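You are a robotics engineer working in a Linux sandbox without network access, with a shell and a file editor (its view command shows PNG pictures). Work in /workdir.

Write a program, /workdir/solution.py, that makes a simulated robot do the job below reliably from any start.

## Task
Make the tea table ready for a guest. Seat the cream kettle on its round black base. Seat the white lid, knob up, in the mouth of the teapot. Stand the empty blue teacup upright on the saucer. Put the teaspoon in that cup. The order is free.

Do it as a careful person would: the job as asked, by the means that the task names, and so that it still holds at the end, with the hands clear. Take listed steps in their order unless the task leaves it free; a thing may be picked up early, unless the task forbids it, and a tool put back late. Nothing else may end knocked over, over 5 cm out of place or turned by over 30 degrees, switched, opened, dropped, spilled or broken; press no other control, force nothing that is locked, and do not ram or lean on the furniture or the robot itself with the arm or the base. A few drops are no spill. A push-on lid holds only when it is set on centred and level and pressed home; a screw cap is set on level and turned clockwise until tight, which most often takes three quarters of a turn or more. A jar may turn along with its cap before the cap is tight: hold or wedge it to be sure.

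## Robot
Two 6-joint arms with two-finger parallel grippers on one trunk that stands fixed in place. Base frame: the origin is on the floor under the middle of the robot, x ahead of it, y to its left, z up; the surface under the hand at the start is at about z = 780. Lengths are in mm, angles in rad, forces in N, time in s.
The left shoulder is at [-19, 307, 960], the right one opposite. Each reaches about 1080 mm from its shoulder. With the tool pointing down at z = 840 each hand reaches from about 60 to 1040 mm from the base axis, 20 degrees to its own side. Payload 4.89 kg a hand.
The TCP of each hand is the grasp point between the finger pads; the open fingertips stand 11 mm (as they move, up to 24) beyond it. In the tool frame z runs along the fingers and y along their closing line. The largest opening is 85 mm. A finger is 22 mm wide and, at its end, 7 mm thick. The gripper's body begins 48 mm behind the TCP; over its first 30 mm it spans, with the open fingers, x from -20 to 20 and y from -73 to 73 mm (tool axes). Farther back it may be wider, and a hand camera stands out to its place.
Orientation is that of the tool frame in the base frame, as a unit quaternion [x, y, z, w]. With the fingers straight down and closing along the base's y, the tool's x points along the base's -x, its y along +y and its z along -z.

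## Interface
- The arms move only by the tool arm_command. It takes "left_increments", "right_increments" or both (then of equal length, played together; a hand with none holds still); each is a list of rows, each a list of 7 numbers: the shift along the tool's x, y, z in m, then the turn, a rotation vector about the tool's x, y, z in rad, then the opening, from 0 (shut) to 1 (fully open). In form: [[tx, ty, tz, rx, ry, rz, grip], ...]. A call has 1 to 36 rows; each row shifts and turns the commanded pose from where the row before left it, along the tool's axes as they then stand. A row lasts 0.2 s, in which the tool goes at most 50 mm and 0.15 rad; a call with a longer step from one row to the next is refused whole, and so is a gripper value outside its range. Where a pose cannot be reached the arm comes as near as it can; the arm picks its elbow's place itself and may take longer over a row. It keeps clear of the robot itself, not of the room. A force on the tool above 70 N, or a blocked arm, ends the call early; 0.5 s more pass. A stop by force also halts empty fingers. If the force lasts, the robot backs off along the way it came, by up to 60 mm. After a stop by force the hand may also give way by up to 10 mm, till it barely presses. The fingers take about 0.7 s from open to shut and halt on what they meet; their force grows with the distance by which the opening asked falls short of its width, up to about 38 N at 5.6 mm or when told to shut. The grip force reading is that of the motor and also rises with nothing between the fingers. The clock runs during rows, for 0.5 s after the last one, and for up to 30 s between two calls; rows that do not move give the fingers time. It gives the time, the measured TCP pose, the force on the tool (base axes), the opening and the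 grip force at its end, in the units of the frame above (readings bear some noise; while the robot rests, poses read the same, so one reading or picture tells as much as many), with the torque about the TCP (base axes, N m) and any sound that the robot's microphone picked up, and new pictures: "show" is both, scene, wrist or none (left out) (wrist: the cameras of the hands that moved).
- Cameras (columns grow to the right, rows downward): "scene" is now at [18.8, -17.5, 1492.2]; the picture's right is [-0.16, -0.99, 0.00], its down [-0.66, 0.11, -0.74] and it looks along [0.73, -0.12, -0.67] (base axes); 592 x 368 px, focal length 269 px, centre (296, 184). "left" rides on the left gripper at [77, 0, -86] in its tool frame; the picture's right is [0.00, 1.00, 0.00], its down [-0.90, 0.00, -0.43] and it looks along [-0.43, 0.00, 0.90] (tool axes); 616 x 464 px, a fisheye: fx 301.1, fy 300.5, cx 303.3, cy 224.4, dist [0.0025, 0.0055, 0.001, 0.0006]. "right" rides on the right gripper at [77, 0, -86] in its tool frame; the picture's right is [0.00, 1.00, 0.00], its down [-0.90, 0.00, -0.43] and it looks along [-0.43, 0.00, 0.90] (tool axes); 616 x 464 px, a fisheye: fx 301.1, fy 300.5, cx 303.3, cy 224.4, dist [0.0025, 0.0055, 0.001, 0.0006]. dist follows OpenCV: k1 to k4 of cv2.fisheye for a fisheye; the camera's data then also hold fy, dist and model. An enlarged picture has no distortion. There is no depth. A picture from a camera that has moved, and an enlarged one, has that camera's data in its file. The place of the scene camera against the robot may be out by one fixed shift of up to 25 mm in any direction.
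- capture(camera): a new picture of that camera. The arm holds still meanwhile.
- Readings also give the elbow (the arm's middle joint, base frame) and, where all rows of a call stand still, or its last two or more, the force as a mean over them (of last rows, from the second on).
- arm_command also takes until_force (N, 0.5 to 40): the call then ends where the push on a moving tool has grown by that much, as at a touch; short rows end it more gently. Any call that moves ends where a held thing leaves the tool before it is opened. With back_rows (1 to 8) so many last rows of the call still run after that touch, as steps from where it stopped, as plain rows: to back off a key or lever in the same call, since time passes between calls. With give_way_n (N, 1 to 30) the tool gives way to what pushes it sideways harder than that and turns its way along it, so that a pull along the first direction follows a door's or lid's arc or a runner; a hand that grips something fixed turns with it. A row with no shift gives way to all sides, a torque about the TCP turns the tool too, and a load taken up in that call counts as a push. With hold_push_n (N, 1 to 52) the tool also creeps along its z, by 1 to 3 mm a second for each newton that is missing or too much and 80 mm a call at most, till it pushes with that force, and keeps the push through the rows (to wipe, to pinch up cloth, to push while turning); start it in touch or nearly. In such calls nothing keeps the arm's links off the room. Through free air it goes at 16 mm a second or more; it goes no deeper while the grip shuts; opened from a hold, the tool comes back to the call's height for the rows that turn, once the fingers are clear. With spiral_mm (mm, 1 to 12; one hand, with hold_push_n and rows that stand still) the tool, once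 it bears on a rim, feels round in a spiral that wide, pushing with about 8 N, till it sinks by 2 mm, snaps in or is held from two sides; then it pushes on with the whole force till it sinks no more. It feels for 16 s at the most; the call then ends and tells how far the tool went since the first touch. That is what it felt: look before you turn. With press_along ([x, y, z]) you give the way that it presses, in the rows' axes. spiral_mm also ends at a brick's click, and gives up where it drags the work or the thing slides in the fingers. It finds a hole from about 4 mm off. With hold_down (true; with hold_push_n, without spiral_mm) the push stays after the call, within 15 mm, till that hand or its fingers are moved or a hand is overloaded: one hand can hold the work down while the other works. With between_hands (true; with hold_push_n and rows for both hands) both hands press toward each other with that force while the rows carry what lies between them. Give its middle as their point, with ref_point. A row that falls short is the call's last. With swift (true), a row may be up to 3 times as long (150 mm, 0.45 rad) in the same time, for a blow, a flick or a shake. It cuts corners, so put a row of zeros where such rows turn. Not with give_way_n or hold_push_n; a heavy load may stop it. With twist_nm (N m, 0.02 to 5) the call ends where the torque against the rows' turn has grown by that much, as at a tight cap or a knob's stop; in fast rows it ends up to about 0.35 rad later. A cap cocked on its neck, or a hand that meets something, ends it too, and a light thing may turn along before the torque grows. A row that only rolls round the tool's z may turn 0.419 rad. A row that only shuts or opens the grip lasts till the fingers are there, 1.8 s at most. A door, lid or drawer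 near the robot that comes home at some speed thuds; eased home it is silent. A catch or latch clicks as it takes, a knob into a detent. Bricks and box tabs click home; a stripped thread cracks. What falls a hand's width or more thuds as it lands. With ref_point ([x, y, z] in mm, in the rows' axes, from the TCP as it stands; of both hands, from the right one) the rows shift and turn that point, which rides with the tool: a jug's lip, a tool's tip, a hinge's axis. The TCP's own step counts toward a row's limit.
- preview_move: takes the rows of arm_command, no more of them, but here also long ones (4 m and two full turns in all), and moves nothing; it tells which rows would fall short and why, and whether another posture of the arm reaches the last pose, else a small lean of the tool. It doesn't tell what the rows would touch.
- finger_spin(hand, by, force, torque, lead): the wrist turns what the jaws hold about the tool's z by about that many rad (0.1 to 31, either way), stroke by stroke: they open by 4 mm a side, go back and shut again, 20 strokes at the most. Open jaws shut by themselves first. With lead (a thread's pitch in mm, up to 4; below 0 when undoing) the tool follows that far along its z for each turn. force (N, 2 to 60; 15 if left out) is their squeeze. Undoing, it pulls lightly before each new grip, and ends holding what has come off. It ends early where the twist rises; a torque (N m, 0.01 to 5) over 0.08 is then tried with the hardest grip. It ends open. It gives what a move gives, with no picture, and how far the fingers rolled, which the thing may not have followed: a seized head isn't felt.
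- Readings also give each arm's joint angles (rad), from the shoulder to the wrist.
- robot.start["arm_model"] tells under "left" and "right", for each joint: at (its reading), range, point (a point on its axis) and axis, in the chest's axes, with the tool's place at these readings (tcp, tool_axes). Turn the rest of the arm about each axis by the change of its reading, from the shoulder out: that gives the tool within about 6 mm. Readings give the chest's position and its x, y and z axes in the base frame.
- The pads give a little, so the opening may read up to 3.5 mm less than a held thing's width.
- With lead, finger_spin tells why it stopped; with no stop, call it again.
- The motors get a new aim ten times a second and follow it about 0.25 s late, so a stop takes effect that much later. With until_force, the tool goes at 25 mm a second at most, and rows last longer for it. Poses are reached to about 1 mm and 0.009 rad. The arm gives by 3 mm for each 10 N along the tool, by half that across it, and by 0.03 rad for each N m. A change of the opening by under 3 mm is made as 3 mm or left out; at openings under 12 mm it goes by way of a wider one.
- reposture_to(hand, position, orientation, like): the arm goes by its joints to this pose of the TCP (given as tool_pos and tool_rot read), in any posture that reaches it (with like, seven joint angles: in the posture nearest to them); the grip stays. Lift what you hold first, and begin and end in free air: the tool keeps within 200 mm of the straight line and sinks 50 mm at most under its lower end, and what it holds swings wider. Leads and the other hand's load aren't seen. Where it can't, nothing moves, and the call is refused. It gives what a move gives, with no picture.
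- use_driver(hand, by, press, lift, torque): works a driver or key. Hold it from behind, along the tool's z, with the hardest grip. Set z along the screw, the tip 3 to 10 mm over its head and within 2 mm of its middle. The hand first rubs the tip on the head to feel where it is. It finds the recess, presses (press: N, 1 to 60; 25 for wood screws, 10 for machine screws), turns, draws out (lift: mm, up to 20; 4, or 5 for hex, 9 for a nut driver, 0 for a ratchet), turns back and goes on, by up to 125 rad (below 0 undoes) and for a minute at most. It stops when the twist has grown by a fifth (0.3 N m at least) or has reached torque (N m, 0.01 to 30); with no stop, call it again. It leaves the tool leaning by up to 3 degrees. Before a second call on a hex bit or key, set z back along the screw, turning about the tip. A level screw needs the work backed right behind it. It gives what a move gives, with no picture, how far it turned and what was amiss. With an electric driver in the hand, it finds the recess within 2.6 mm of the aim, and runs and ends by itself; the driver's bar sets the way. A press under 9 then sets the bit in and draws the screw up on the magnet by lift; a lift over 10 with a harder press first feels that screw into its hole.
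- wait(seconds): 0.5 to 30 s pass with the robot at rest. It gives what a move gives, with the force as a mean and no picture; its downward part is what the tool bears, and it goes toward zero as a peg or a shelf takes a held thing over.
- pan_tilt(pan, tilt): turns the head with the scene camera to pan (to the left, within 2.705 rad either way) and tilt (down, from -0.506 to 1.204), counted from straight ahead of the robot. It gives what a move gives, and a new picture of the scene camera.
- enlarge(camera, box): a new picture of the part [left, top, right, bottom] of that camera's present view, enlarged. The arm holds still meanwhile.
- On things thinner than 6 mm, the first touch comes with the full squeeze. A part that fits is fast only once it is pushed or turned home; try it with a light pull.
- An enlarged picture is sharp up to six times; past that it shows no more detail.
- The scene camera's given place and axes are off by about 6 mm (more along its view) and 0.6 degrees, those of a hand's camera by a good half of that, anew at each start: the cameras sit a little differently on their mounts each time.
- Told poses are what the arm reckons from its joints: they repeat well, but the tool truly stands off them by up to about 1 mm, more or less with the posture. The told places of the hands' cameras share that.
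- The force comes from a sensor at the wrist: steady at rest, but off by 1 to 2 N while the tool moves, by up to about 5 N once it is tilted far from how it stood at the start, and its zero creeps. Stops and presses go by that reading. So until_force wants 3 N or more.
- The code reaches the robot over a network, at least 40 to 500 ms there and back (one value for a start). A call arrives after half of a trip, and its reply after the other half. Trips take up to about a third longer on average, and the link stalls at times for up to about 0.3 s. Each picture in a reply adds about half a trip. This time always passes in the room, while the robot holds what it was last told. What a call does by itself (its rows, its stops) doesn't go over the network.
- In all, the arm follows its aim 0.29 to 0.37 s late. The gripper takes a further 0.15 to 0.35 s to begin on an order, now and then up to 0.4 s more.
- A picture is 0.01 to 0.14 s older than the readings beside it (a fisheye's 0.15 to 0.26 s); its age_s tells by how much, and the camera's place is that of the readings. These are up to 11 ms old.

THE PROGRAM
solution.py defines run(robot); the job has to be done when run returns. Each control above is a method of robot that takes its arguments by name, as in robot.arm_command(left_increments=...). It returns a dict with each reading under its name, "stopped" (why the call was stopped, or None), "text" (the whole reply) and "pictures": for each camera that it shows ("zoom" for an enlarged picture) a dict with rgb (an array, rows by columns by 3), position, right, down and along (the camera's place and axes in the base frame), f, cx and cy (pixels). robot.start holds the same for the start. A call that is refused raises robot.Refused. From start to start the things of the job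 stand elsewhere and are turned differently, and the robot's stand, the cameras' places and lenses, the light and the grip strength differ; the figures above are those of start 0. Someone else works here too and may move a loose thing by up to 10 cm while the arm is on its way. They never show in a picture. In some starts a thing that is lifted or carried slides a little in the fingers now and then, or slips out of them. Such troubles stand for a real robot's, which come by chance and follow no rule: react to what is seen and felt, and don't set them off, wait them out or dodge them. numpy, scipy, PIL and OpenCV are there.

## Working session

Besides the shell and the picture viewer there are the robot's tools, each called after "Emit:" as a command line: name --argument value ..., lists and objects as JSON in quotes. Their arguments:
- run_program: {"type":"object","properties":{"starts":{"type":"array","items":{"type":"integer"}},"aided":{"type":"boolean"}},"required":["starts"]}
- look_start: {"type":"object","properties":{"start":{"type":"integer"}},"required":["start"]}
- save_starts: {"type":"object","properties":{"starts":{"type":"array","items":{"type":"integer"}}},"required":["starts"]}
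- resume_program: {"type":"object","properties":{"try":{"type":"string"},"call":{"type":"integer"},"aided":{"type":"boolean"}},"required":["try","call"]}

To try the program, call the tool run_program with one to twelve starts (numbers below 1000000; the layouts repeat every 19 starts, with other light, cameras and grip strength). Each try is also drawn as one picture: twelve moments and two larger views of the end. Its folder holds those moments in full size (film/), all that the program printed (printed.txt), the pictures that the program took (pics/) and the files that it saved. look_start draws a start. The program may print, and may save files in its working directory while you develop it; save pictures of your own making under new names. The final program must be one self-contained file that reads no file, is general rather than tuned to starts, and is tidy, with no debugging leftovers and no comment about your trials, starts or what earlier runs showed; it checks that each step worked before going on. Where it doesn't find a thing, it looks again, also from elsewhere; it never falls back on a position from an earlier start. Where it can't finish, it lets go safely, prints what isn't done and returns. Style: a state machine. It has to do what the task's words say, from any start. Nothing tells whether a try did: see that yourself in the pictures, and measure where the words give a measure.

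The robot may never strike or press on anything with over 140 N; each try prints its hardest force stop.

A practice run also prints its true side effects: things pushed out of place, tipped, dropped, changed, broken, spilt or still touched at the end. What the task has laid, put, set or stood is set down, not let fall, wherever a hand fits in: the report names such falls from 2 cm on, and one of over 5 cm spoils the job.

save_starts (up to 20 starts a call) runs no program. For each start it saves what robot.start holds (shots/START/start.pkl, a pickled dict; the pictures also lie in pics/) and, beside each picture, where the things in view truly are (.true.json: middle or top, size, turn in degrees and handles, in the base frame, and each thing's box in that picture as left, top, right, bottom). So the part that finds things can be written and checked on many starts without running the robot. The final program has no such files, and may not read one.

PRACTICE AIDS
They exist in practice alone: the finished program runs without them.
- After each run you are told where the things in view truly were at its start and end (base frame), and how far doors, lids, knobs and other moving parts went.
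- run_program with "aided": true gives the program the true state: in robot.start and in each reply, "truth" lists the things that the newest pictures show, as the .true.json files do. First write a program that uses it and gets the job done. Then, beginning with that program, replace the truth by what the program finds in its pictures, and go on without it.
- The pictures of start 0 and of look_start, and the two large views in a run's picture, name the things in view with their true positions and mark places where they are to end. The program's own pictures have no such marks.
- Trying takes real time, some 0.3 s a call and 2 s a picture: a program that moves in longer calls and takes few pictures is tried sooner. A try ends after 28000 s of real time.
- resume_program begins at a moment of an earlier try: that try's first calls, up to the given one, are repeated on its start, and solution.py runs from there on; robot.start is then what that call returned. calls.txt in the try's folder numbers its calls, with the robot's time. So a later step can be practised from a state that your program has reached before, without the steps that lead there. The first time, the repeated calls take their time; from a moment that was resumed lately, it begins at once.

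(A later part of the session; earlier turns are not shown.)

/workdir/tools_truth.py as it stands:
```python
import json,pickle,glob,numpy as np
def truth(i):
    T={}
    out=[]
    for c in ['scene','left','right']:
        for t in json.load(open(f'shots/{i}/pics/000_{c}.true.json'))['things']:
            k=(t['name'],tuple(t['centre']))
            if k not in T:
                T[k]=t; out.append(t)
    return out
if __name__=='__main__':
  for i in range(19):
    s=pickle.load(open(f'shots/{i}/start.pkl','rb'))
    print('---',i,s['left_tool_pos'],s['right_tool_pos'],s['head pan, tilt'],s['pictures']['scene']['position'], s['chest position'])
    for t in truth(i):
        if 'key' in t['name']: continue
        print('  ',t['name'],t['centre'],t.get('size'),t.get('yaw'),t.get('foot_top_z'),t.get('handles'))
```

View /tmp/m0.png

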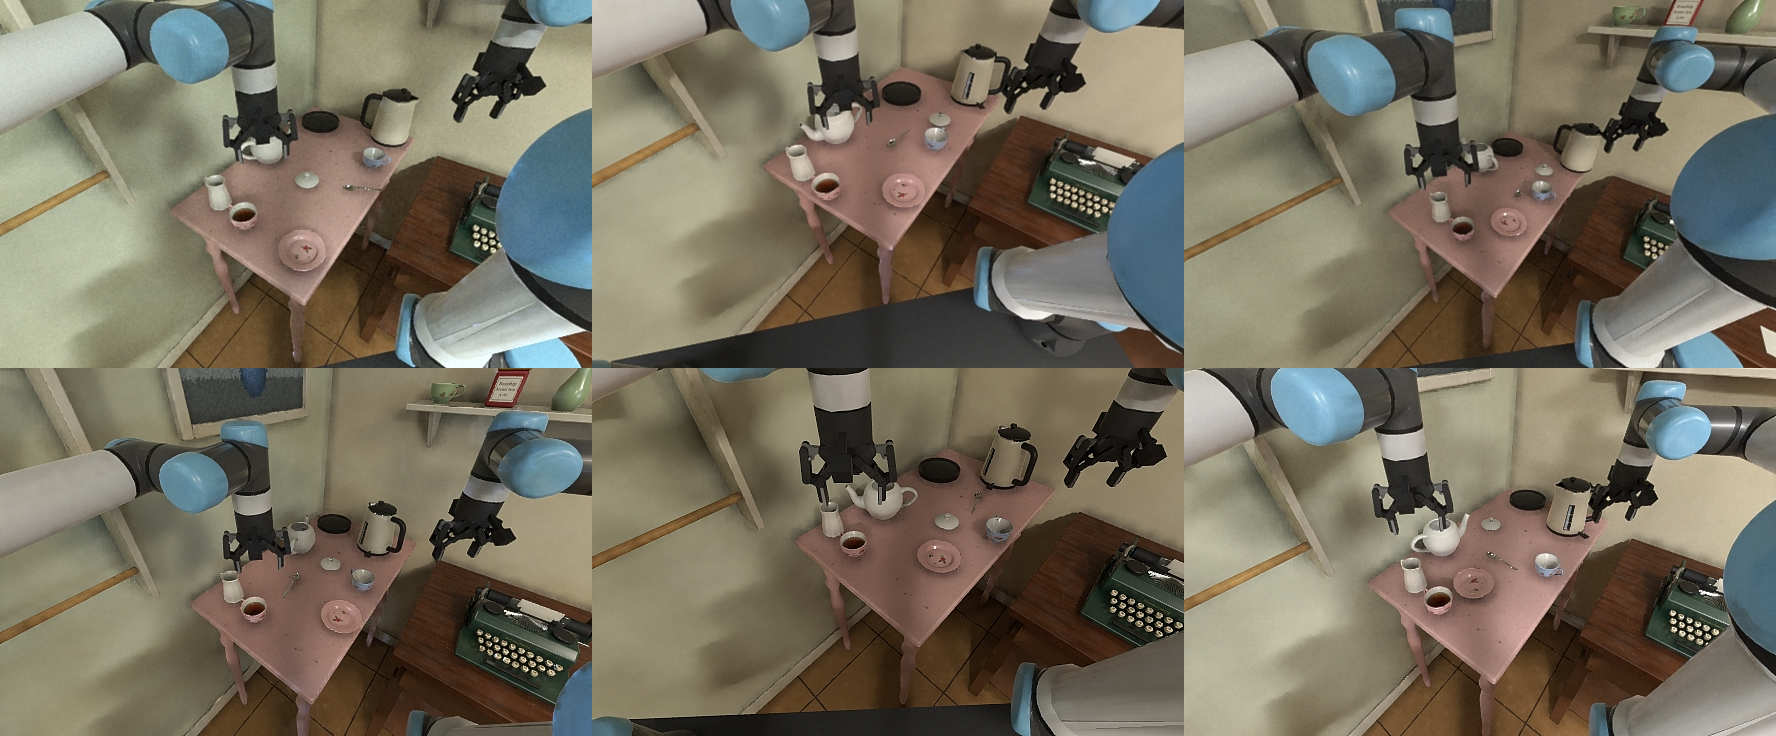

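View /tmp/m1.png

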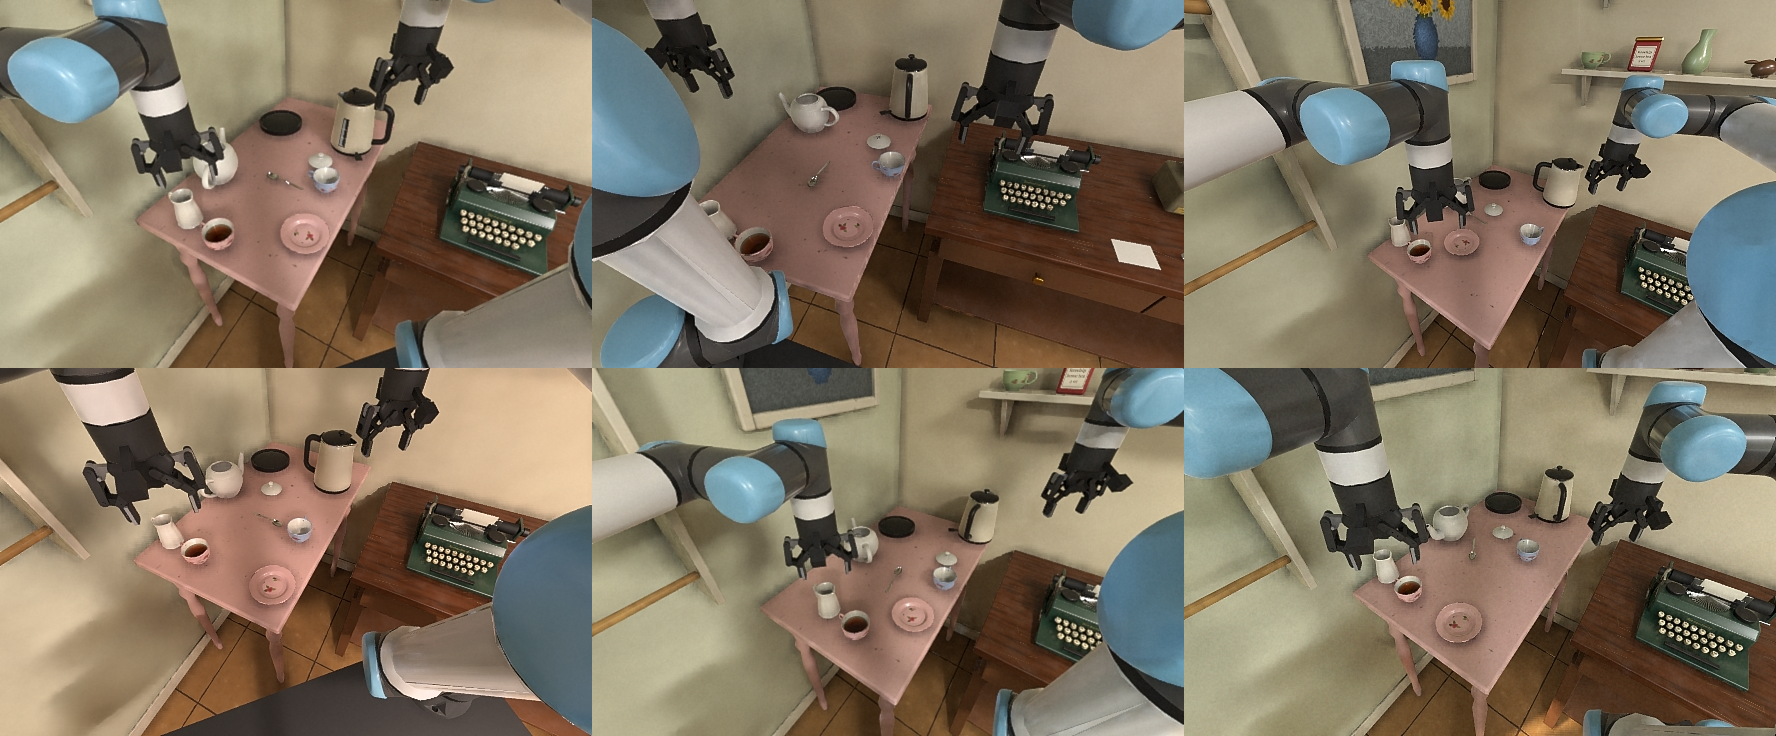

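View /tmp/m2.png

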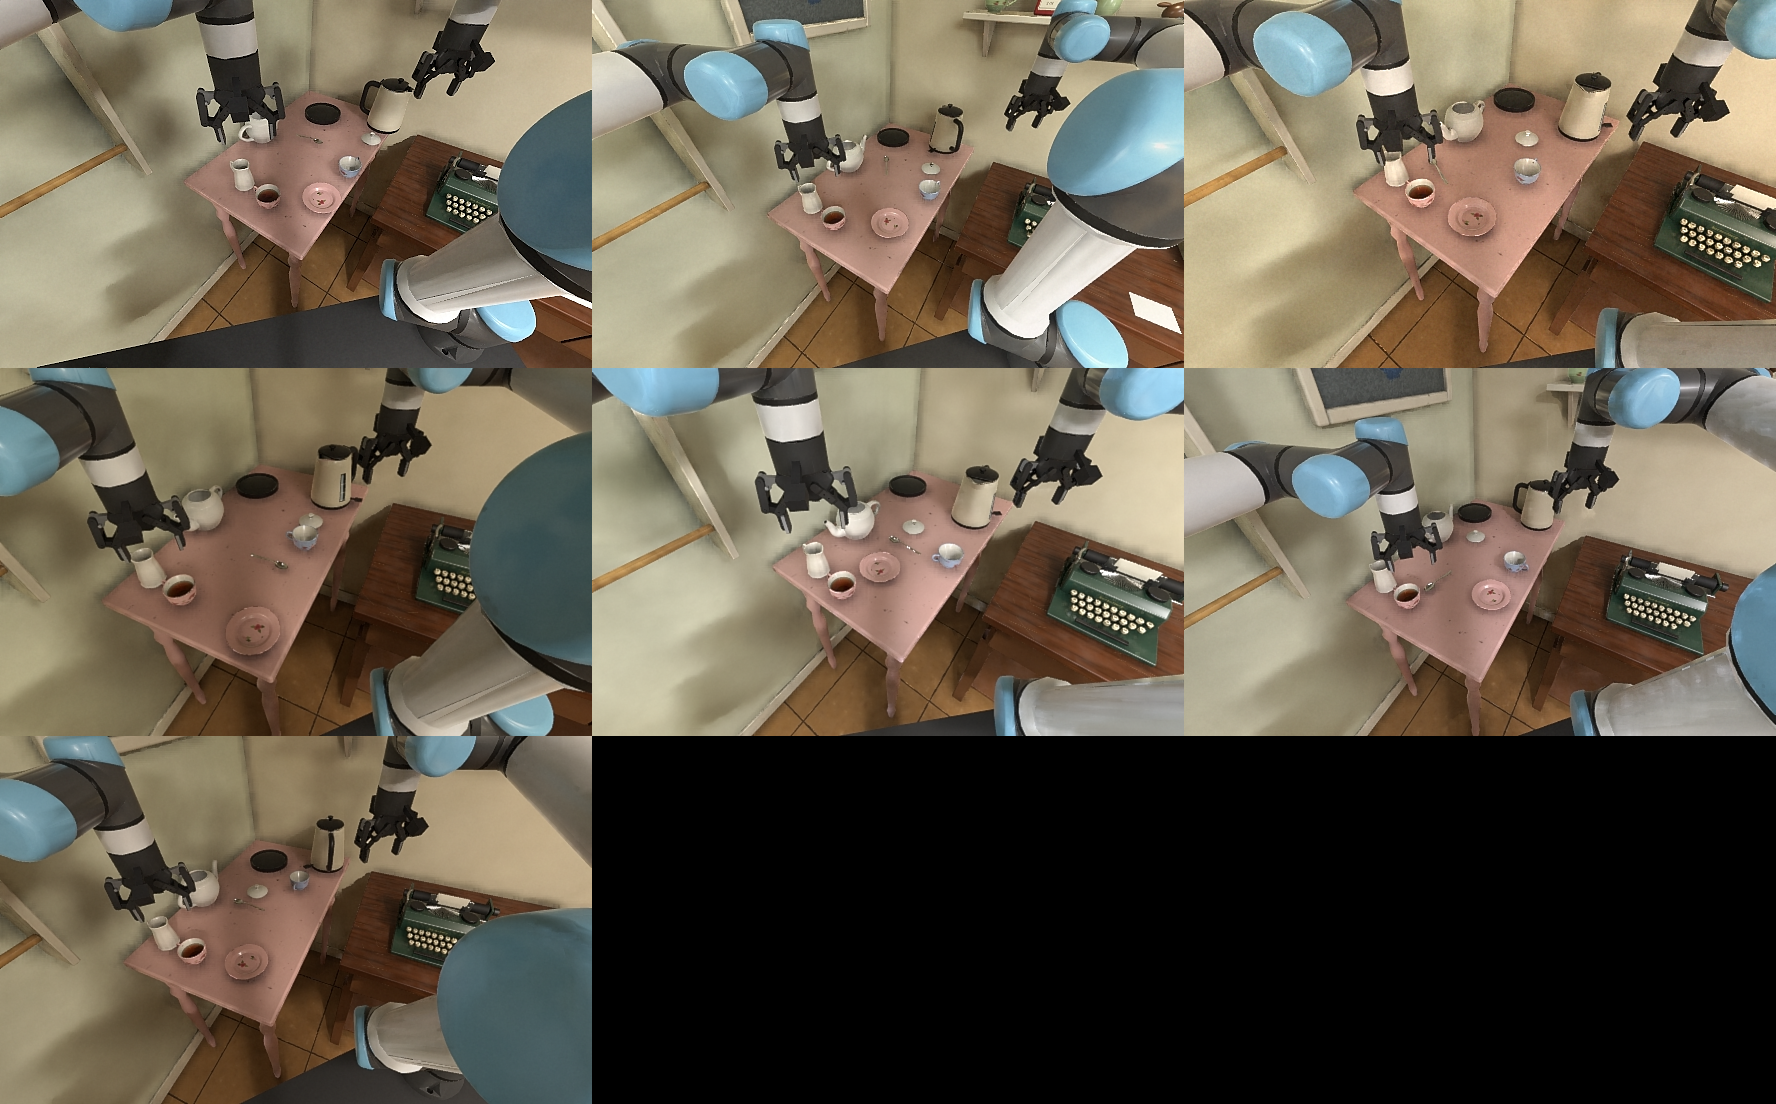

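```bash
cd /workdir; mkdir -p dev; cat > solution.py <<'E'
import numpy as np, os, sys, json, pickle
from scipy.spatial.transform import Rotation as Rot
def run(robot):
    print(os.getcwd(), os.path.exists('/workdir/tools_truth.py'), sys.version)
    print([a for a in dir(robot) if not a.startswith('_')])
    s=robot.start
    T={}
    for t in s['truth'] if isinstance(s['truth'],list) else s['truth']['things']:
        T.setdefault(t['name'],t)
    print(type(s['truth']), list(T))
    cam=s['pictures']['scene']
    def proj(c,p):
        d=np.array(p)-c['position']
        return c['cx']+c['f']*d@c['right']/(d@c['along']), c['cy']+c['f']*d@c['down']/(d@c['along'])
    for n,h in [('kettle',45),('kettle base',30),('teapot',40)]:
        u,v=proj(cam,T[n]['centre'])
        r=robot.enlarge(camera='scene',box=[int(u-h*1.3),int(v-h),int(u+h*1.3),int(v+h)])
        z=r['pictures']['zoom']
        print(r['text'][:600]); print({k:(v if k!='rgb' else v.shape) for k,v in z.items()})
    r=robot.enlarge(camera='left',box=[190,60,310,180])
    z=r['pictures']['zoom']
    print({k:(v if k!='rgb' else v.shape) for k,v in z.items()})
    r=robot.enlarge(camera='left',box=[100,0,516,300])
    z=r['pictures']['zoom']
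    print({k:(v if k!='rgb' else v.shape) for k,v in z.items()})
    r=robot.preview_move(right_increments=[[-0.65,0.2,0.1,0,0,0,1]])
    print(r)
    r=robot.arm_command(right_increments=[[-0.04,0,0,0,0,0,1]]*3)
    print(r['text']); print(r.keys())
E
```

```text
(no output)
```

Emit:
run_program --starts '[1]' --aided true

```text
start 1: the program ran to its end; ended at 3 s after 7 calls; force stops 0; side effects: none; picture: runs/002_start1/film.png
truly, at the start (base frame, mm): kettle middle [935.0, -606.0, 938.0], turned -115.0 degrees; kettle base middle [1021.0, -284.0, 851.0], turned -164.0 degrees; teapot lid middle [802.0, -395.0, 860.0], turned 116.0 degrees; teapot middle [780.0, 26.0, 899.0], turned -60.0 degrees; floral teacup middle [663.0, -334.0, 868.0], turned -46.0 degrees; floral saucer middle [467.0, -166.0, 849.0], turned 104.0 degrees; teaspoon middle [723.0, -207.0, 847.0], turned 131.0 degrees; floral teacup middle [510.0, 73.0, 868.0], turned 45.0 degrees; milk jug middle [615.0, 150.0, 890.0], turned 45.0 degrees; Q key middle [419.0, -654.0, 841.0], slid to -0.0 (shut 0.0, open 6.0); A key middle [397.0, -644.0, 833.0], slid to -0.0 (shut 0.0, open 6.0); Z key middle [375.0, -633.0, 825.0], slid to -0.0 (shut 0.0, open 6.0); W key middle [404.0, -669.0, 841.0], slid to -0.0 (shut 0.0, open 6.0); S key middle [382.0, -658.0, 833.0], slid to -0.0 (shut 0.0, open 6.0); X key middle [360.0, -648.0, 825.0], slid to -0.0 (shut 0.0, open 6.0); E key middle [389.0, -684.0, 841.0], slid to -0.0 (shut 0.0, open 6.0)
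truly, at the end (base frame, mm): kettle middle [935.0, -606.0, 938.0], turned -115.0 degrees; kettle base middle [1021.0, -284.0, 851.0], turned -164.0 degrees; teapot lid middle [802.0, -395.0, 860.0], turned 116.0 degrees; teapot middle [780.0, 26.0, 899.0], turned -60.0 degrees; floral teacup middle [663.0, -334.0, 868.0], turned -46.0 degrees; floral saucer middle [467.0, -166.0, 849.0], turned 104.0 degrees; teaspoon middle [723.0, -207.0, 847.0], turned 131.0 degrees; floral teacup middle [510.0, 73.0, 868.0], turned 45.0 degrees; milk jug middle [615.0, 150.0, 890.0], turned 45.0 degrees; Q key middle [419.0, -654.0, 841.0], slid to -0.0 (shut 0.0, open 6.0); A key middle [397.0, -644.0, 833.0], slid to -0.0 (shut 0.0, open 6.0); W key middle [404.0, -669.0, 841.0], slid to -0.0 (shut 0.0, open 6.0); Z key middle [375.0, -633.0, 825.0], slid to -0.0 (shut 0.0, open 6.0); S key middle [382.0, -658.0, 833.0], slid to -0.0 (shut 0.0, open 6.0); kettle switch middle [837.0, -587.0, 862.0], turned to -0.0 degrees (shut 0.0, open 14.0); E key middle [389.0, -684.0, 841.0], slid to -0.0 (shut 0.0, open 6.0)
truly, parts that move: Q key slides from 0 (shut) to 6 (open) mm: -0 at the start, -0 to -0 on the way, -0 at the end; A key slides from 0 (shut) to 6 (open) mm: -0 at the start, -0 to -0 on the way, -0 at the end; Z key slides from 0 (shut) to 6 (open) mm: -0 at the start, -0 to -0 on the way, -0 at the end; W key slides from 0 (shut) to 6 (open) mm: -0 at the start, -0 to -0 on the way, -0 at the end; S key slides from 0 (shut) to 6 (open) mm: -0 at the start, -0 to -0 on the way, -0 at the end; X key slides from 0 (shut) to 6 (open) mm: -0 at the start, -0 to -0 on the way, -0 at the end; E key slides from 0 (shut) to 6 (open) mm: -0 at the start, -0 to -0 on the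 way, -0 at the end; kettle switch turns from 0 (shut) to 14 (open) degrees: -0 at the start, -0 to -0 on the way, -0 at the end
, {'name': 'Q key', 'centre': [419.0, -654.0, 841.0], 'handles': [[419.0, -654.0, 846.0]], 'moves': 'slides', 'axis': [0.0, 0.0, -1.0], 'now': -0.0, 'shut_open': [0.0, 6.0]}, {'name': 'A key', 'centre': [397.0, -644.0, 833.0], 'handles': [[397.0, -644.0, 838.0]], 'moves': 'slides', 'axis': [0.0, 0.0, -1.0], 'now': -0.0, 'shut_open': [0.0, 6.0]}, {'name': 'Z key', 'centre': [375.0, -633.0, 825.0], 'handles': [[375.0, -633.0, 830.0]], 'moves': 'slides', 'axis': [0.0, 0.0, -1.0], 'now': -0.0, 'shut_open': [0.0, 6.0]}, {'name': 'W key', 'centre': [404.0, -669.0, 841.0], 'handles': [[404.0, -669.0, 846.0]], 'moves': 'slides', 'axis': [0.0, 0.0, -1.0], 'now': -0.0, 'shut_open': [0.0, 6.0]}, {'name': 'S key', 'centre': [382.0, -658.0, 833.0], 'handles': [[382.0, -658.0, 838.0]], 'moves': 'slides', 'axis': [0.0, 0.0, -1.0], 'now': -0.0, 'shut_open': [0.0, 6.0]}, {'name': 'X key', 'centre': [360.0, -648.0, 825.0], 'handles': [[360.0, -648.0, 830.0]], 'moves': 'slides', 'axis': [0.0, 0.0, -1.0], 'now': -0.0, 'shut_open': [0.0, 6.0]}, {'name': 'E key', 'centre': [389.0, -684.0, 841.0], 'handles': [[389.0, -684.0, 846.0]], 'moves': 'slides', 'axis': [0.0, 0.0, -1.0], 'now': -0.0, 'shut_open': [0.0, 6.0]}], 'pictures': {}}
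time_s: 2.7
left_tool_pos: [473.6, -22.7, 1122.1]
left_tool_rot: [0.0, 1.0, 0.0, 0.001]
left_contact_force: [-0.1, 0.4, -0.4]
left_torque: [-0.07, -0.01, -0.01]
left_width: 85.1
left_finger_force: 0.0
left_joint angles: [0.597, 0.236, 0.0, 1.36, 1.595, 1.571, 0.597]
left_elbow: [138.1, 358.8, 1373.0]
right_tool_pos: [560.1, -439.4, 1132.0]
right_tool_rot: [-0.001, 1.0, -0.001, -0.001]
right_contact_force: [0.3, 0.3, -0.6]
right_torque: [-0.05, 0.04, 0.01]
right_width: 85.1
right_finger_force: 0.0
right_joint angles: [-0.309, -0.021, 0.0, 1.618, 1.595, 1.573, -0.311]
right_elbow: [54.0, -410.9, 1385.0]
right joints allow a turn about the tool's z of: [3.316, -2.618]
chest position: [0.1, 0.1, 960.0]
chest axes: [[1.0, 0.0001, 0.0], [-0.0001, 1.0, -0.0001], [0.0, 0.0001, 1.0]]
head pan, tilt: [-0.195, 0.86]
dict_keys(['stopped', 'text', 'time_s', 'left_tool_pos', 'left_tool_rot', 'left_contact_force', 'left_torque', 'left_width', 'left_finger_force', 'left_joint angles', 'left_elbow', 'right_tool_pos', 'right_tool_rot', 'right_contact_force', 'right_torque', 'right_width', 'right_finger_force', 'right_joint angles', 'right_elbow', "right joints allow a turn about the tool's z of", 'chest position', 'chest axes', 'head pan, tilt', 'truth', 'pictures'])
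```

```bash
cd /workdir; ls -R runs/002_start1 | head -50; cut -c1-700 runs/002_start1/printed.txt | grep -v -E '^(left|right|chest|head)' | head -30; cat runs/002_start1/calls.txt | cut -c1-200
```

```text
runs/002_start1:
calls.txt
film
film.png
pics
printed.txt
solution.py

runs/002_start1/film:
00_0s.png
01_0s.png
02_0s.png
03_0s.png
04_0s.png
05_0s.png
06_3s.png
07_3s.png
08_3s.png
09_3s.png
10_3s.png
11_3s.png

runs/002_start1/pics:
000_left.json
000_left.png
000_right.json
000_right.png
000_scene.json
000_scene.png
001_zoom.json
001_zoom.png
002_zoom.json
002_zoom.png
003_zoom.json
003_zoom.png
004_zoom.json
004_zoom.png
005_zoom.json
005_zoom.png
/workdir/runs/002_start1 True 3.13.15 (main, Aug  5 2026, 12:25:43) [GCC 15.3.0]
['Refused', 'start']
<class 'list'> ['kettle', 'kettle base', 'teapot lid', 'teapot', 'floral teacup', 'floral saucer', 'teaspoon', 'milk jug', 'Q key', 'A key', 'Z key', 'W key', 'S key', 'X key', 'E key']
4.09 times; it has an f, cx and cy of its own
{'position': array([   9.9,  -19. , 1479.7]), 'right': array([-0.1945, -0.9809,  0.    ]), 'down': array([-0.7435,  0.1474, -0.6522]), 'along': array([ 0.6398, -0.1269, -0.758 ]), 'f': 1039.8, 'cx': -82.2, 'cy': 592.9, 'age_s': 0.112, 'rgb': (368, 592, 3)}
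6.13 times; it has an f, cx and cy of its own
{'position': array([  10. ,  -19. , 1479.7]), 'right': array([-0.1945, -0.9809,  0.    ]), 'down': array([-0.7435,  0.1474, -0.6522]), 'along': array([ 0.6398, -0.1268, -0.758 ]), 'f': 1559.7, 'cx': 216.3, 'cy': 699.2, 'age_s': 0.099, 'rgb': (368, 592, 3)}
4.60 times; it has an f, cx and cy of its own
{'position': array([   9.9,  -19. , 1479.7]), 'right': array([-0.1945, -0.9809,  0.    ]), 'down': array([-0.7435,  0.1474, -0.6522]), 'along': array([ 0.6398, -0.1269, -0.758 ]), 'f': 1169.8, 'cx': 544.4, 'cy': 423.2, 'age_s': 0.129, 'rgb': (368, 592, 3)}
{'position': array([ 397. ,  -22.7, 1207.7]), 'right': array([-0.    ,  1.    , -0.0015]), 'down': array([9.026e-01, 8.000e-04, 4.304e-01]), 'along': array([ 0.4304, -0.0013, -0.9026]), 'f': 1246.6, 'cx': 568.0, 'cy': 801.3, 'age_s': 0.18, 'rgb': (616, 616, 3)}
{'position': array([ 397. ,  -22.7, 1207.6]), 'right': array([-0.    ,  1.    , -0.0014]), 'down': array([9.027e-01, 7.000e-04, 4.304e-01]), 'along': array([ 0.4304, -0.0012, -0.9027]), 'f': 286.4, 'cx': 297.2, 'cy': 431.7, 'age_s': 0.167, 'rgb': (616, 616, 3)}
{'stopped': None, 'text': 'right hand would fall short: row 1 (row 1: joint 3 at its end (1 is at the shoulder); short by 196.0 mm and 0.0 rad; no clear posture reaches the last pose from here)', 'right hand would fall short': 'row 1 (row 1: joint 3 at its end (1 is at the shoulder); short by 196.0 mm and 0.0 rad; no clear posture reaches the last pose from here)', 'truth': [{'name': 'kettle', 'centre': [935.0, -606.0, 938.0], 'size': [219.0, 156.0, 196.0], 'yaw': -115.0, 'tilt': 0, 'foot_top_z': [840.0, 1036.0], 'handles': [[894.0, -691.0, 953.0]]}, {'name': 'kettle base', 'centre': [1021.0, -284.0, 851.0], 'size': [179.0, 179.0, 23.0], 'yaw': -164.0, 'tilt': 0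, 'foot_top_z': [840.0, 863.0]
time_s: 2.7
dict_keys(['stopped', 'text', 'time_s', 'left_tool_pos', 'left_tool_rot', 'left_contact_force', 'left_torque', 'left_width', 'left_finger_force', 'left_joint angles', 'left_elbow', 'right_tool_pos', 'right_tool_rot', 'right_contact_force', 'right_torque', 'right_width', 'right_finger_force', 'right_joint angles', 'right_elbow', "right joints allow a turn about the tool's z of", 'chest position', 'chest axes', 'head pan, tilt', 'truth', 'pictures'])
1 0.1 s enlarge
2 0.3 s enlarge
3 0.6 s enlarge
4 0.8 s enlarge
5 1.0 s enlarge
6 1.3 s preview_move
7 2.7 s arm_command
```

```bash
cd /workdir; cat > dev/mont.py <<'E'
import sys,cv2,numpy as np
def mont(ims,out,cols=3,h=None):
    ims=[cv2.imread(i) if isinstance(i,str) else i for i in ims]
    if h: ims=[cv2.resize(i,(int(i.shape[1]*h/i.shape[0]),h),interpolation=cv2.INTER_AREA) for i in ims]
    H=max(i.shape[0] for i in ims);W=max(i.shape[1] for i in ims)
    P=[]
    for i in ims:
        p=np.zeros((H,W,3),np.uint8);p[:i.shape[0],:i.shape[1]]=i if i.ndim==3 else i[...,None];P.append(p)
    cols=min(cols,len(P))
    while len(P)%cols:P.append(np.zeros_like(P[0]))
    cv2.imwrite(out,np.vstack([np.hstack(P[k:k+cols]) for k in range(0,len(P),cols)]))
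if __name__=='__main__':
    mont(sys.argv[4:],sys.argv[1],int(sys.argv[2]),int(sys.argv[3]) or None)
E
python3 dev/mont.py /tmp/a.png 3 0 runs/002_start1/pics/00[1-5]_zoom.png
```

```text
(no output)
```

View /tmp/a.png

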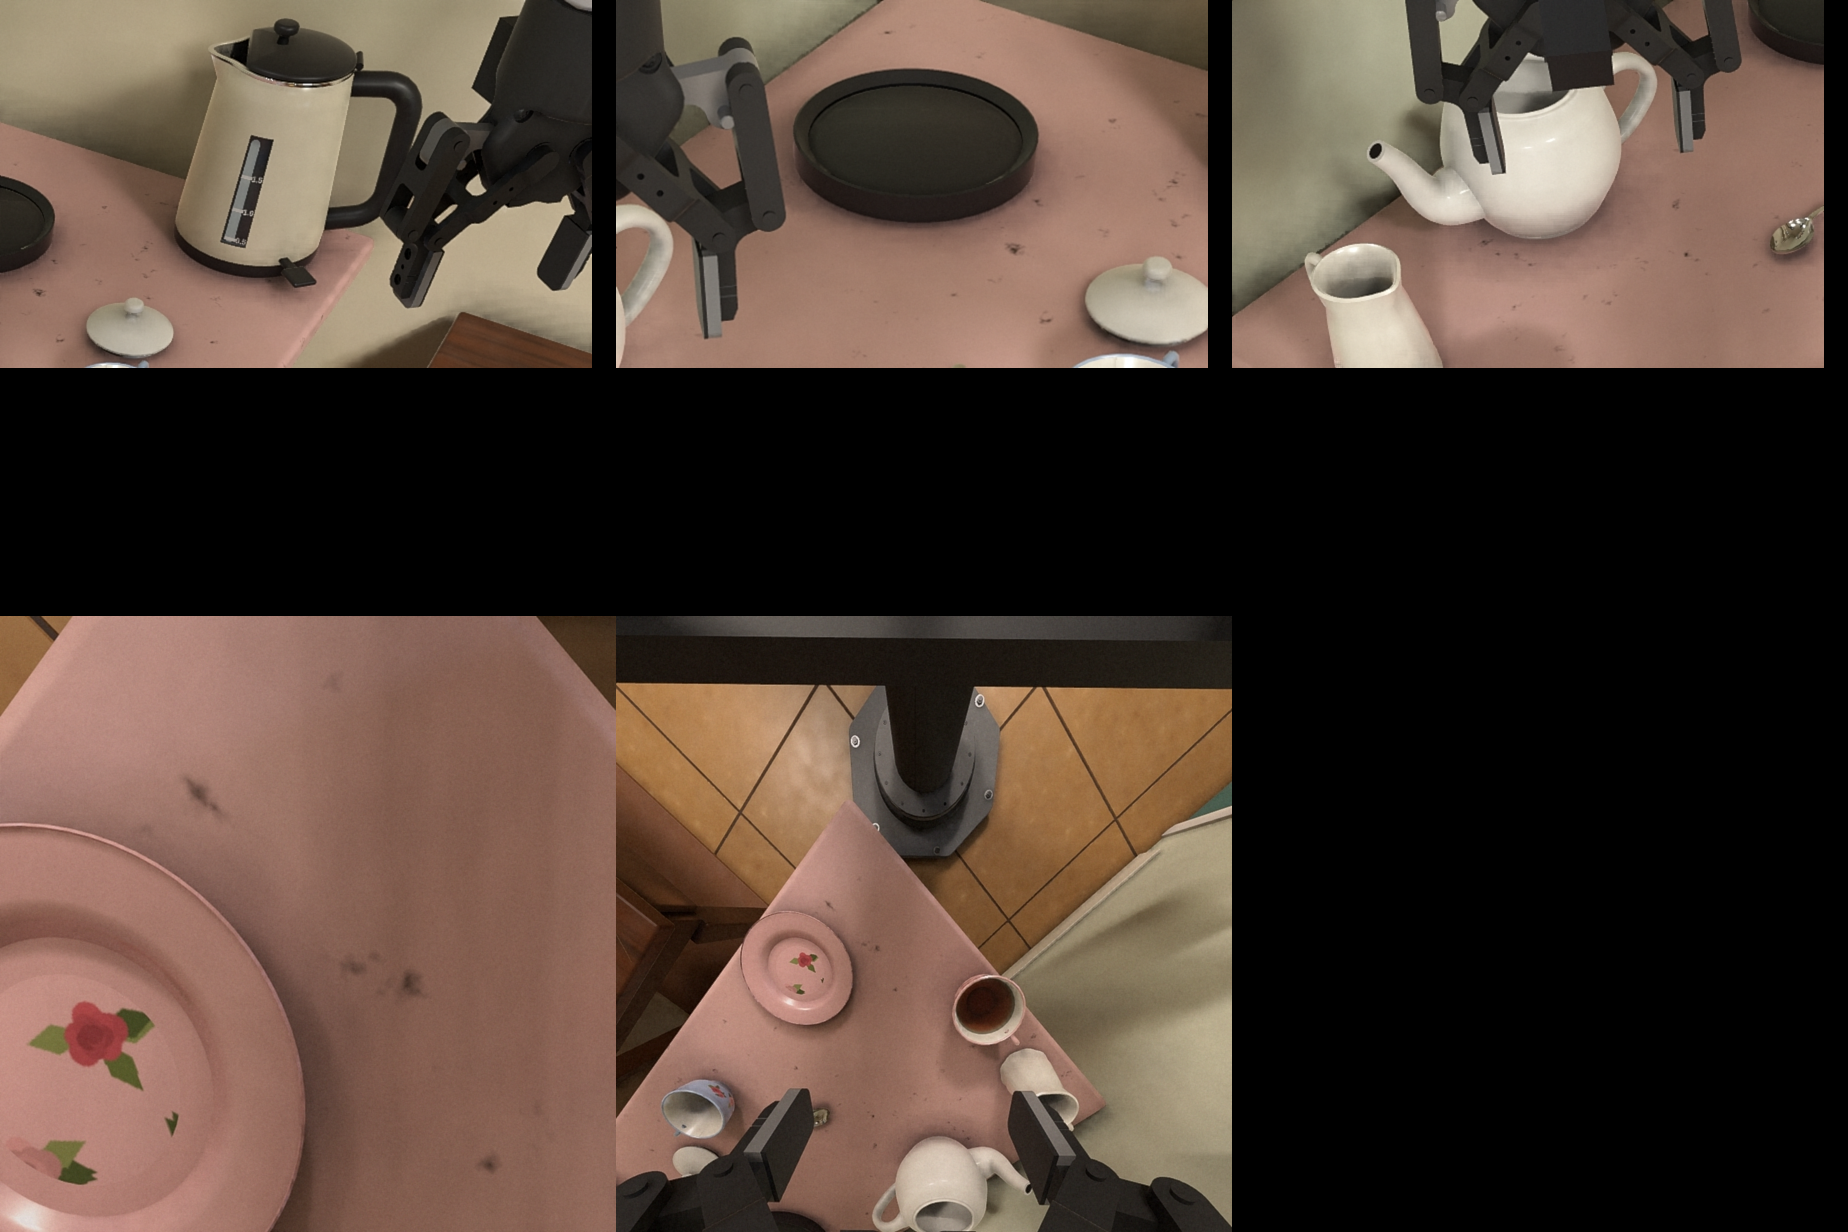

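```bash
cd /workdir; cat > dev/lib.py <<'E'
import numpy as np, cv2, pickle, json, glob, os
from scipy.spatial.transform import Rotation as Rot
def unit(v):
    v=np.asarray(v,float); return v/np.linalg.norm(v)
def rot(v): return cv2.Rodrigues(np.asarray(v,float))[0]
def rotvec(R): return Rot.from_matrix(R).as_rotvec()
def heading(a): return np.array([np.cos(a),np.sin(a),0.])
UP=np.array([0,0,1.])
def tool_frame(az,lean=0.,roll=0.):
    """fingers lean from straight down toward azimuth az; camera on the near side for roll=0"""
    z=heading(az)*np.sin(lean)-UP*np.cos(lean)
    y=heading(az+np.pi/2)
    return np.column_stack([np.cross(y,z),y,z])@rot([0,0,roll])
CAM_T=np.array([77.,0,-86.]); CAM_A=unit([-.4323,0,.9018])
def look_pose(target,az,lean,dist,roll=0.,off=0.0):
    """pose with the camera looking at target, off = angle of target above the optical axis"""
    R=tool_frame(az,lean,roll)
    a=rot([0,off,0])@CAM_A
    return np.array(target,float)-R@(CAM_T+dist*a),R
class Kin:
    def __init__(s,model,chest):
        idx=[0,1,3,4,5,6]; s.idx=idx
        s.at=np.array(model['at'])[idx]; s.rng=np.array(model['range'])[idx]
        s.pt=np.array(model['point'])[idx]+chest; s.ax=np.array([unit(model['axis'][i]) for i in idx])
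        s.tcp=np.array(model['tcp'])+chest
        u,_,v=np.linalg.svd(np.array(model['tool_axes']).T); s.R0=u@v
    def fk(s,q):
        R=np.eye(3);t=np.zeros(3);P=[];A=[]
        for i in range(6):
            P.append(R@s.pt[i]+t);A.append(R@s.ax[i])
            Ri=rot(s.ax[i]*(q[i]-s.at[i]))
            t=t+R@(s.pt[i]-Ri@s.pt[i]);R=R@Ri
        return R@s.tcp+t,R@s.R0,np.array(P),np.array(A)
    def ik(s,p,R,q,n=40):
        q=np.array(q,float)
        for _ in range(n):
            pc,Rc,P,A=s.fk(q)
            e=np.r_[p-pc,300*cv2.Rodrigues(R@Rc.T)[0].ravel()]
            if np.linalg.norm(e)<.1: break
            J=np.vstack([np.cross(A,pc-P).T,300*A.T])
            d=J.T@np.linalg.solve(J@J.T+25*np.eye(6),e)
            d*=min(1,.4/np.abs(d).max())
            q=np.clip(q+d,s.rng[:,0],s.rng[:,1])
        return q,np.linalg.norm(e)
class Arm:
    def __init__(s,robot,side):
        s.r=robot;s.side=side;s.last=robot.start;s.grip=robot.start[side+'_width']/85.2
        if 'arm_model' in robot.start: s.kin=Kin(robot.start['arm_model'][side],np.array(robot.start['chest position']))
        s.log=[]
    def get(s,k): return np.array(s.last[s.side+'_'+k])
    @property
    def p(s): return s.get('tool_pos')
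    @property
    def R(s): return Rot.from_quat(s.get('tool_rot')).as_matrix()
    @property
    def q(s): return s.get('joint angles')[[0,1,3,4,5,6]]
    def rows(s,p,R,grip,step=45,turn=.14):
        p0,R0=s.p,s.R; rv=rotvec(R0.T@R)
        n=max(1,int(np.ceil(max(np.linalg.norm(p-p0)/step,np.linalg.norm(rv)/turn))))
        rows=[];Rp=R0
        for i in range(n):
            rows.append([*(Rp.T@(p-p0)/n/1000),*(rv/n),grip]);Rp=Rp@rot(rv/n)
        return [[float(x) for x in r] for r in rows]
    def move(s,p,R=None,grip=None,step=45,turn=.14,**kw):
        R=s.R if R is None else R
        if grip is not None:s.grip=grip
        s.grip=min(1,s.grip)
        rows=s.rows(np.array(p,float),R,s.grip,step,turn)
        for i in range(0,len(rows),36):
            s.last=s.r.arm_command(**{s.side+'_increments':rows[i:i+36]},**kw)
            if s.last['stopped']: print('stopped',s.last['stopped']);break
        return s.last
    def set_grip(s,g,n=1):
        s.grip=g
        s.last=s.r.arm_command(**{s.side+'_increments':[[0,0,0,0,0,0,g]]*n}); return s.last
    def wait(s,t=.5):
        s.last=s.r.wait(seconds=t); return s.last
    def info(s,tag=''):
        print(tag,'t',s.last['time_s'],'p',s.p,'F',s.get('contact_force'),'T',s.get('torque'),'w',s.get('width'),'ff',s.get('finger_force'),s.last['stopped'] or '',{k:v for k,v in s.last.items() if 'sound' in k})
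    def zoom(s,centre,radius,cam=None):
        c=dict(s.r.start['pictures'][s.side]) if cam is None else cam
        R=s.R; c['position']=s.p+R@CAM_T; c['along']=R@CAM_A; c['right']=R[:,1]; c['down']=np.cross(c['along'],c['right'])
        u,v=project(c,np.array([centre],float))[0]
        h=c['f']*radius/np.linalg.norm(centre-c['position'])
        r=s.r.enlarge(camera=s.side,box=[int(max(0,u-h)),int(max(0,v-h)),int(min(616,u+h)),int(min(464,v+h))])
        z=r['pictures']['zoom'];z['tool']=(s.p,s.R);s.log.append(z);return z
def project(c,P):
    d=np.asarray(P,float)-c['position']
    x,y,z=d@c['right'],d@c['down'],d@c['along']
    if c.get('model')=='fisheye':
        r=np.hypot(x,y)+1e-9;t=np.arctan2(r,z);k=c['dist']
        td=t*(1+k[0]*t**2+k[1]*t**4+k[2]*t**6+k[3]*t**8)
        return np.stack([c['cx']+c['f']*td*x/r,c['cy']+c['fy']*td*y/r],-1)
    return np.stack([c['cx']+c['f']*x/z,c['cy']+c['f']*y/z],-1)
def ray(c,uv):
    uv=np.asarray(uv,float)
    x=(uv[...,0]-c['cx'])/c['f'];y=(uv[...,1]-c['cy'])/c.get('fy',c['f'])
    if c.get('model')=='fisheye':
        td=np.hypot(x,y)+1e-9;t=td.copy();k=c['dist']
        for _ in range(6): t=td/(1+k[0]*t**2+k[1]*t**4+k[2]*t**6+k[3]*t**8)
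        x,y,z=np.sin(t)*x/td,np.sin(t)*y/td,np.cos(t)
    else: z=np.ones_like(x)
    d=x[...,None]*c['right']+y[...,None]*c['down']+z[...,None]*c['along']
    return d/np.linalg.norm(d,axis=-1,keepdims=True)
def on_plane(c,uv,z):
    d=ray(c,uv); return c['position']+d*((z-c['position'][2])/d[...,2])[...,None]
def load_pic(path):
    c=json.load(open(path[:-4]+'.json'))
    c={k:(np.array(v) if isinstance(v,list) else v) for k,v in c.items()}
    c['rgb']=cv2.imread(path)[...,::-1].copy(); return c
def truths(r):
    T={}
    for t in r['truth']:
        T.setdefault(t['name'],t)
    return T
E
cat > dev/room.py <<'E'
import sys; sys.path.insert(0,'/workdir/dev')
from lib import *
from mont import mont
ims=[]
for i in [1,3,7,14]:
    s=pickle.load(open(f'/workdir/shots/{i}/start.pkl','rb'))
    c=s['pictures']['scene']
    xs,ys=np.meshgrid(np.arange(1500,0,-2.5),np.arange(900,-1000,-2.5),indexing='ij')
    P=np.stack([xs,ys,np.full_like(xs,840)],-1)
    uv=project(c,P).astype(np.float32)
    im=cv2.remap(c['rgb'],uv[...,0]-.5,uv[...,1]-.5,cv2.INTER_LINEAR)[...,::-1].copy()
    for x in range(0,1500,200): cv2.line(im,(0,int((1500-x)/2.5)),(760,int((1500-x)/2.5)),(0,255,0),1);cv2.putText(im,str(x),(0,int((1500-x)/2.5)),0,.4,(0,0,255))
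    for y in range(-1000,900,200): cv2.line(im,(int((900-y)/2.5),0),(int((900-y)/2.5),600),(0,255,0),1);cv2.putText(im,str(y),(int((900-y)/2.5),12),0,.4,(0,0,255))
    ims.append(im)
mont(ims,'/tmp/a.png',2)
E
python3 dev/room.py
```

```text
(no output)
```

View /tmp/a.png

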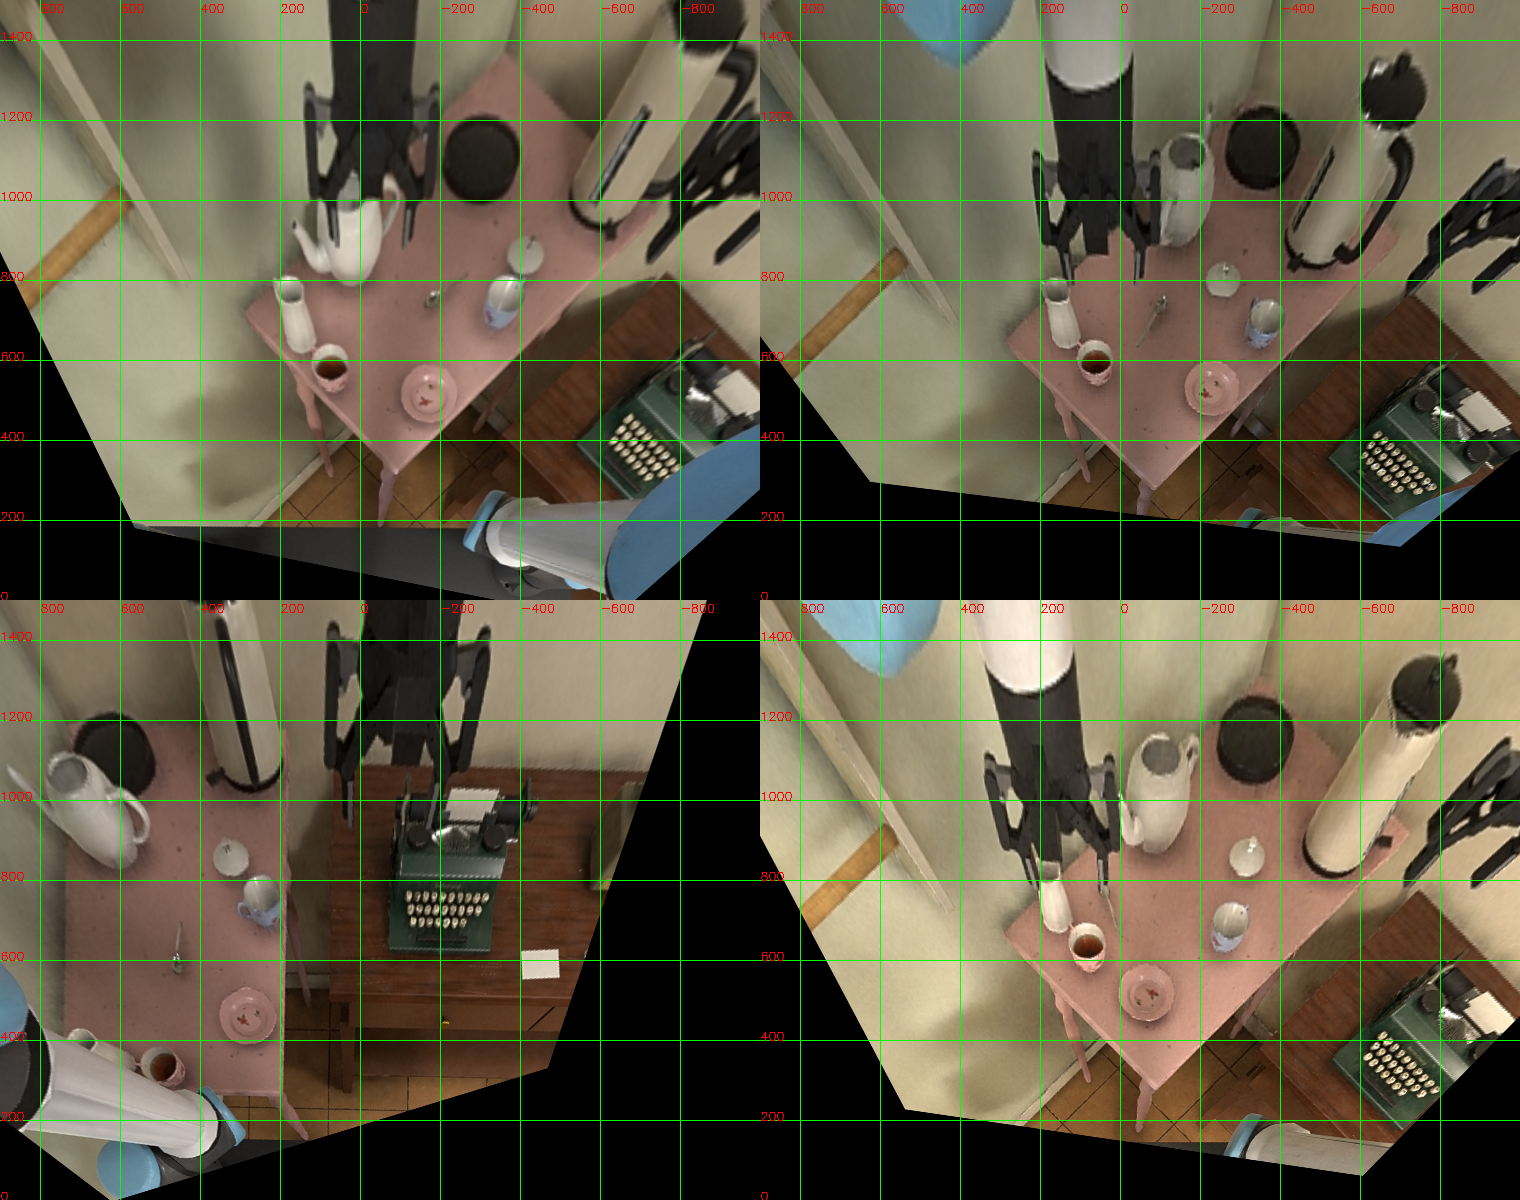

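```bash
cd /workdir; cat > solution.py <<'E'
import sys; sys.path.insert(0,'/workdir/dev')
from lib import *
np.set_printoptions(precision=2,suppress=True,linewidth=150)
def run(robot):
    T=truths(robot.start)
    L=Arm(robot,'left');A=Arm(robot,'right')
    L.move([300,350,1250],tool_frame(0))
    A.last=L.last
    base=np.array([60,-420,0.])
    tags=[]
    def view(name,c,rad,daz,lean,dist,roll=0,off=0.2,full=False):
        c=np.array(c,float)
        az=np.arctan2(*(c-base)[1::-1])+daz
        p,R=look_pose(c,az,lean,dist,roll,off)
        q,e=A.kin.ik(p,R,A.q,100)
        print(name,p,q,round(e,1))
        if e>1: return
        A.move(p,R);A.wait(.5)
        z=A.zoom(c,rad);z['name']=name
        if full:
            z=robot.capture(camera='right')['pictures']['right'];z['tool']=(A.p,A.R);z['name']='full';A.log.append(z)
    c=[720,-250,840]
    view('table',c,220,0,0,420,0,full=True)
    view('table',c,220,0,0,420,1.5,full=True)
    view('table',c,220,0,.3,420,2.9,full=True)
    view('table',c,220,0,0,300,1.5)
    view('table',c,220,0,0,300,-1.2)
    view('table',c,220,0,0.5,330,0)
    for n,rad in [('floral saucer',90),('floral teacup',70),('teaspoon',90),('teapot lid',60)]:
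        c=T[n]['centre']
        view(n,c,rad,0,-.2,260)
        view(n,c,rad,0,.5,330,off=0.1)
    c=T['teapot']['centre']
    view('teapot',c,150,0,0,380)
    view('teapot',c,150,0,.6,380)
    c=T['kettle base']['centre']
    view('base',c,110,0,.1,380)
    view('base',c,110,0,.6,400,off=.1)
    c=T['kettle']['centre']
    view('kettle',c,150,0,.0,420,full=True)
    view('kettle',c,150,-.1,.6,420)
    view('kettle',c,150,-.1,1.0,420,off=-.05,full=True)
    pickle.dump((A.log,T),open('log.pkl','wb'))
E
```

```text
(no output)
```

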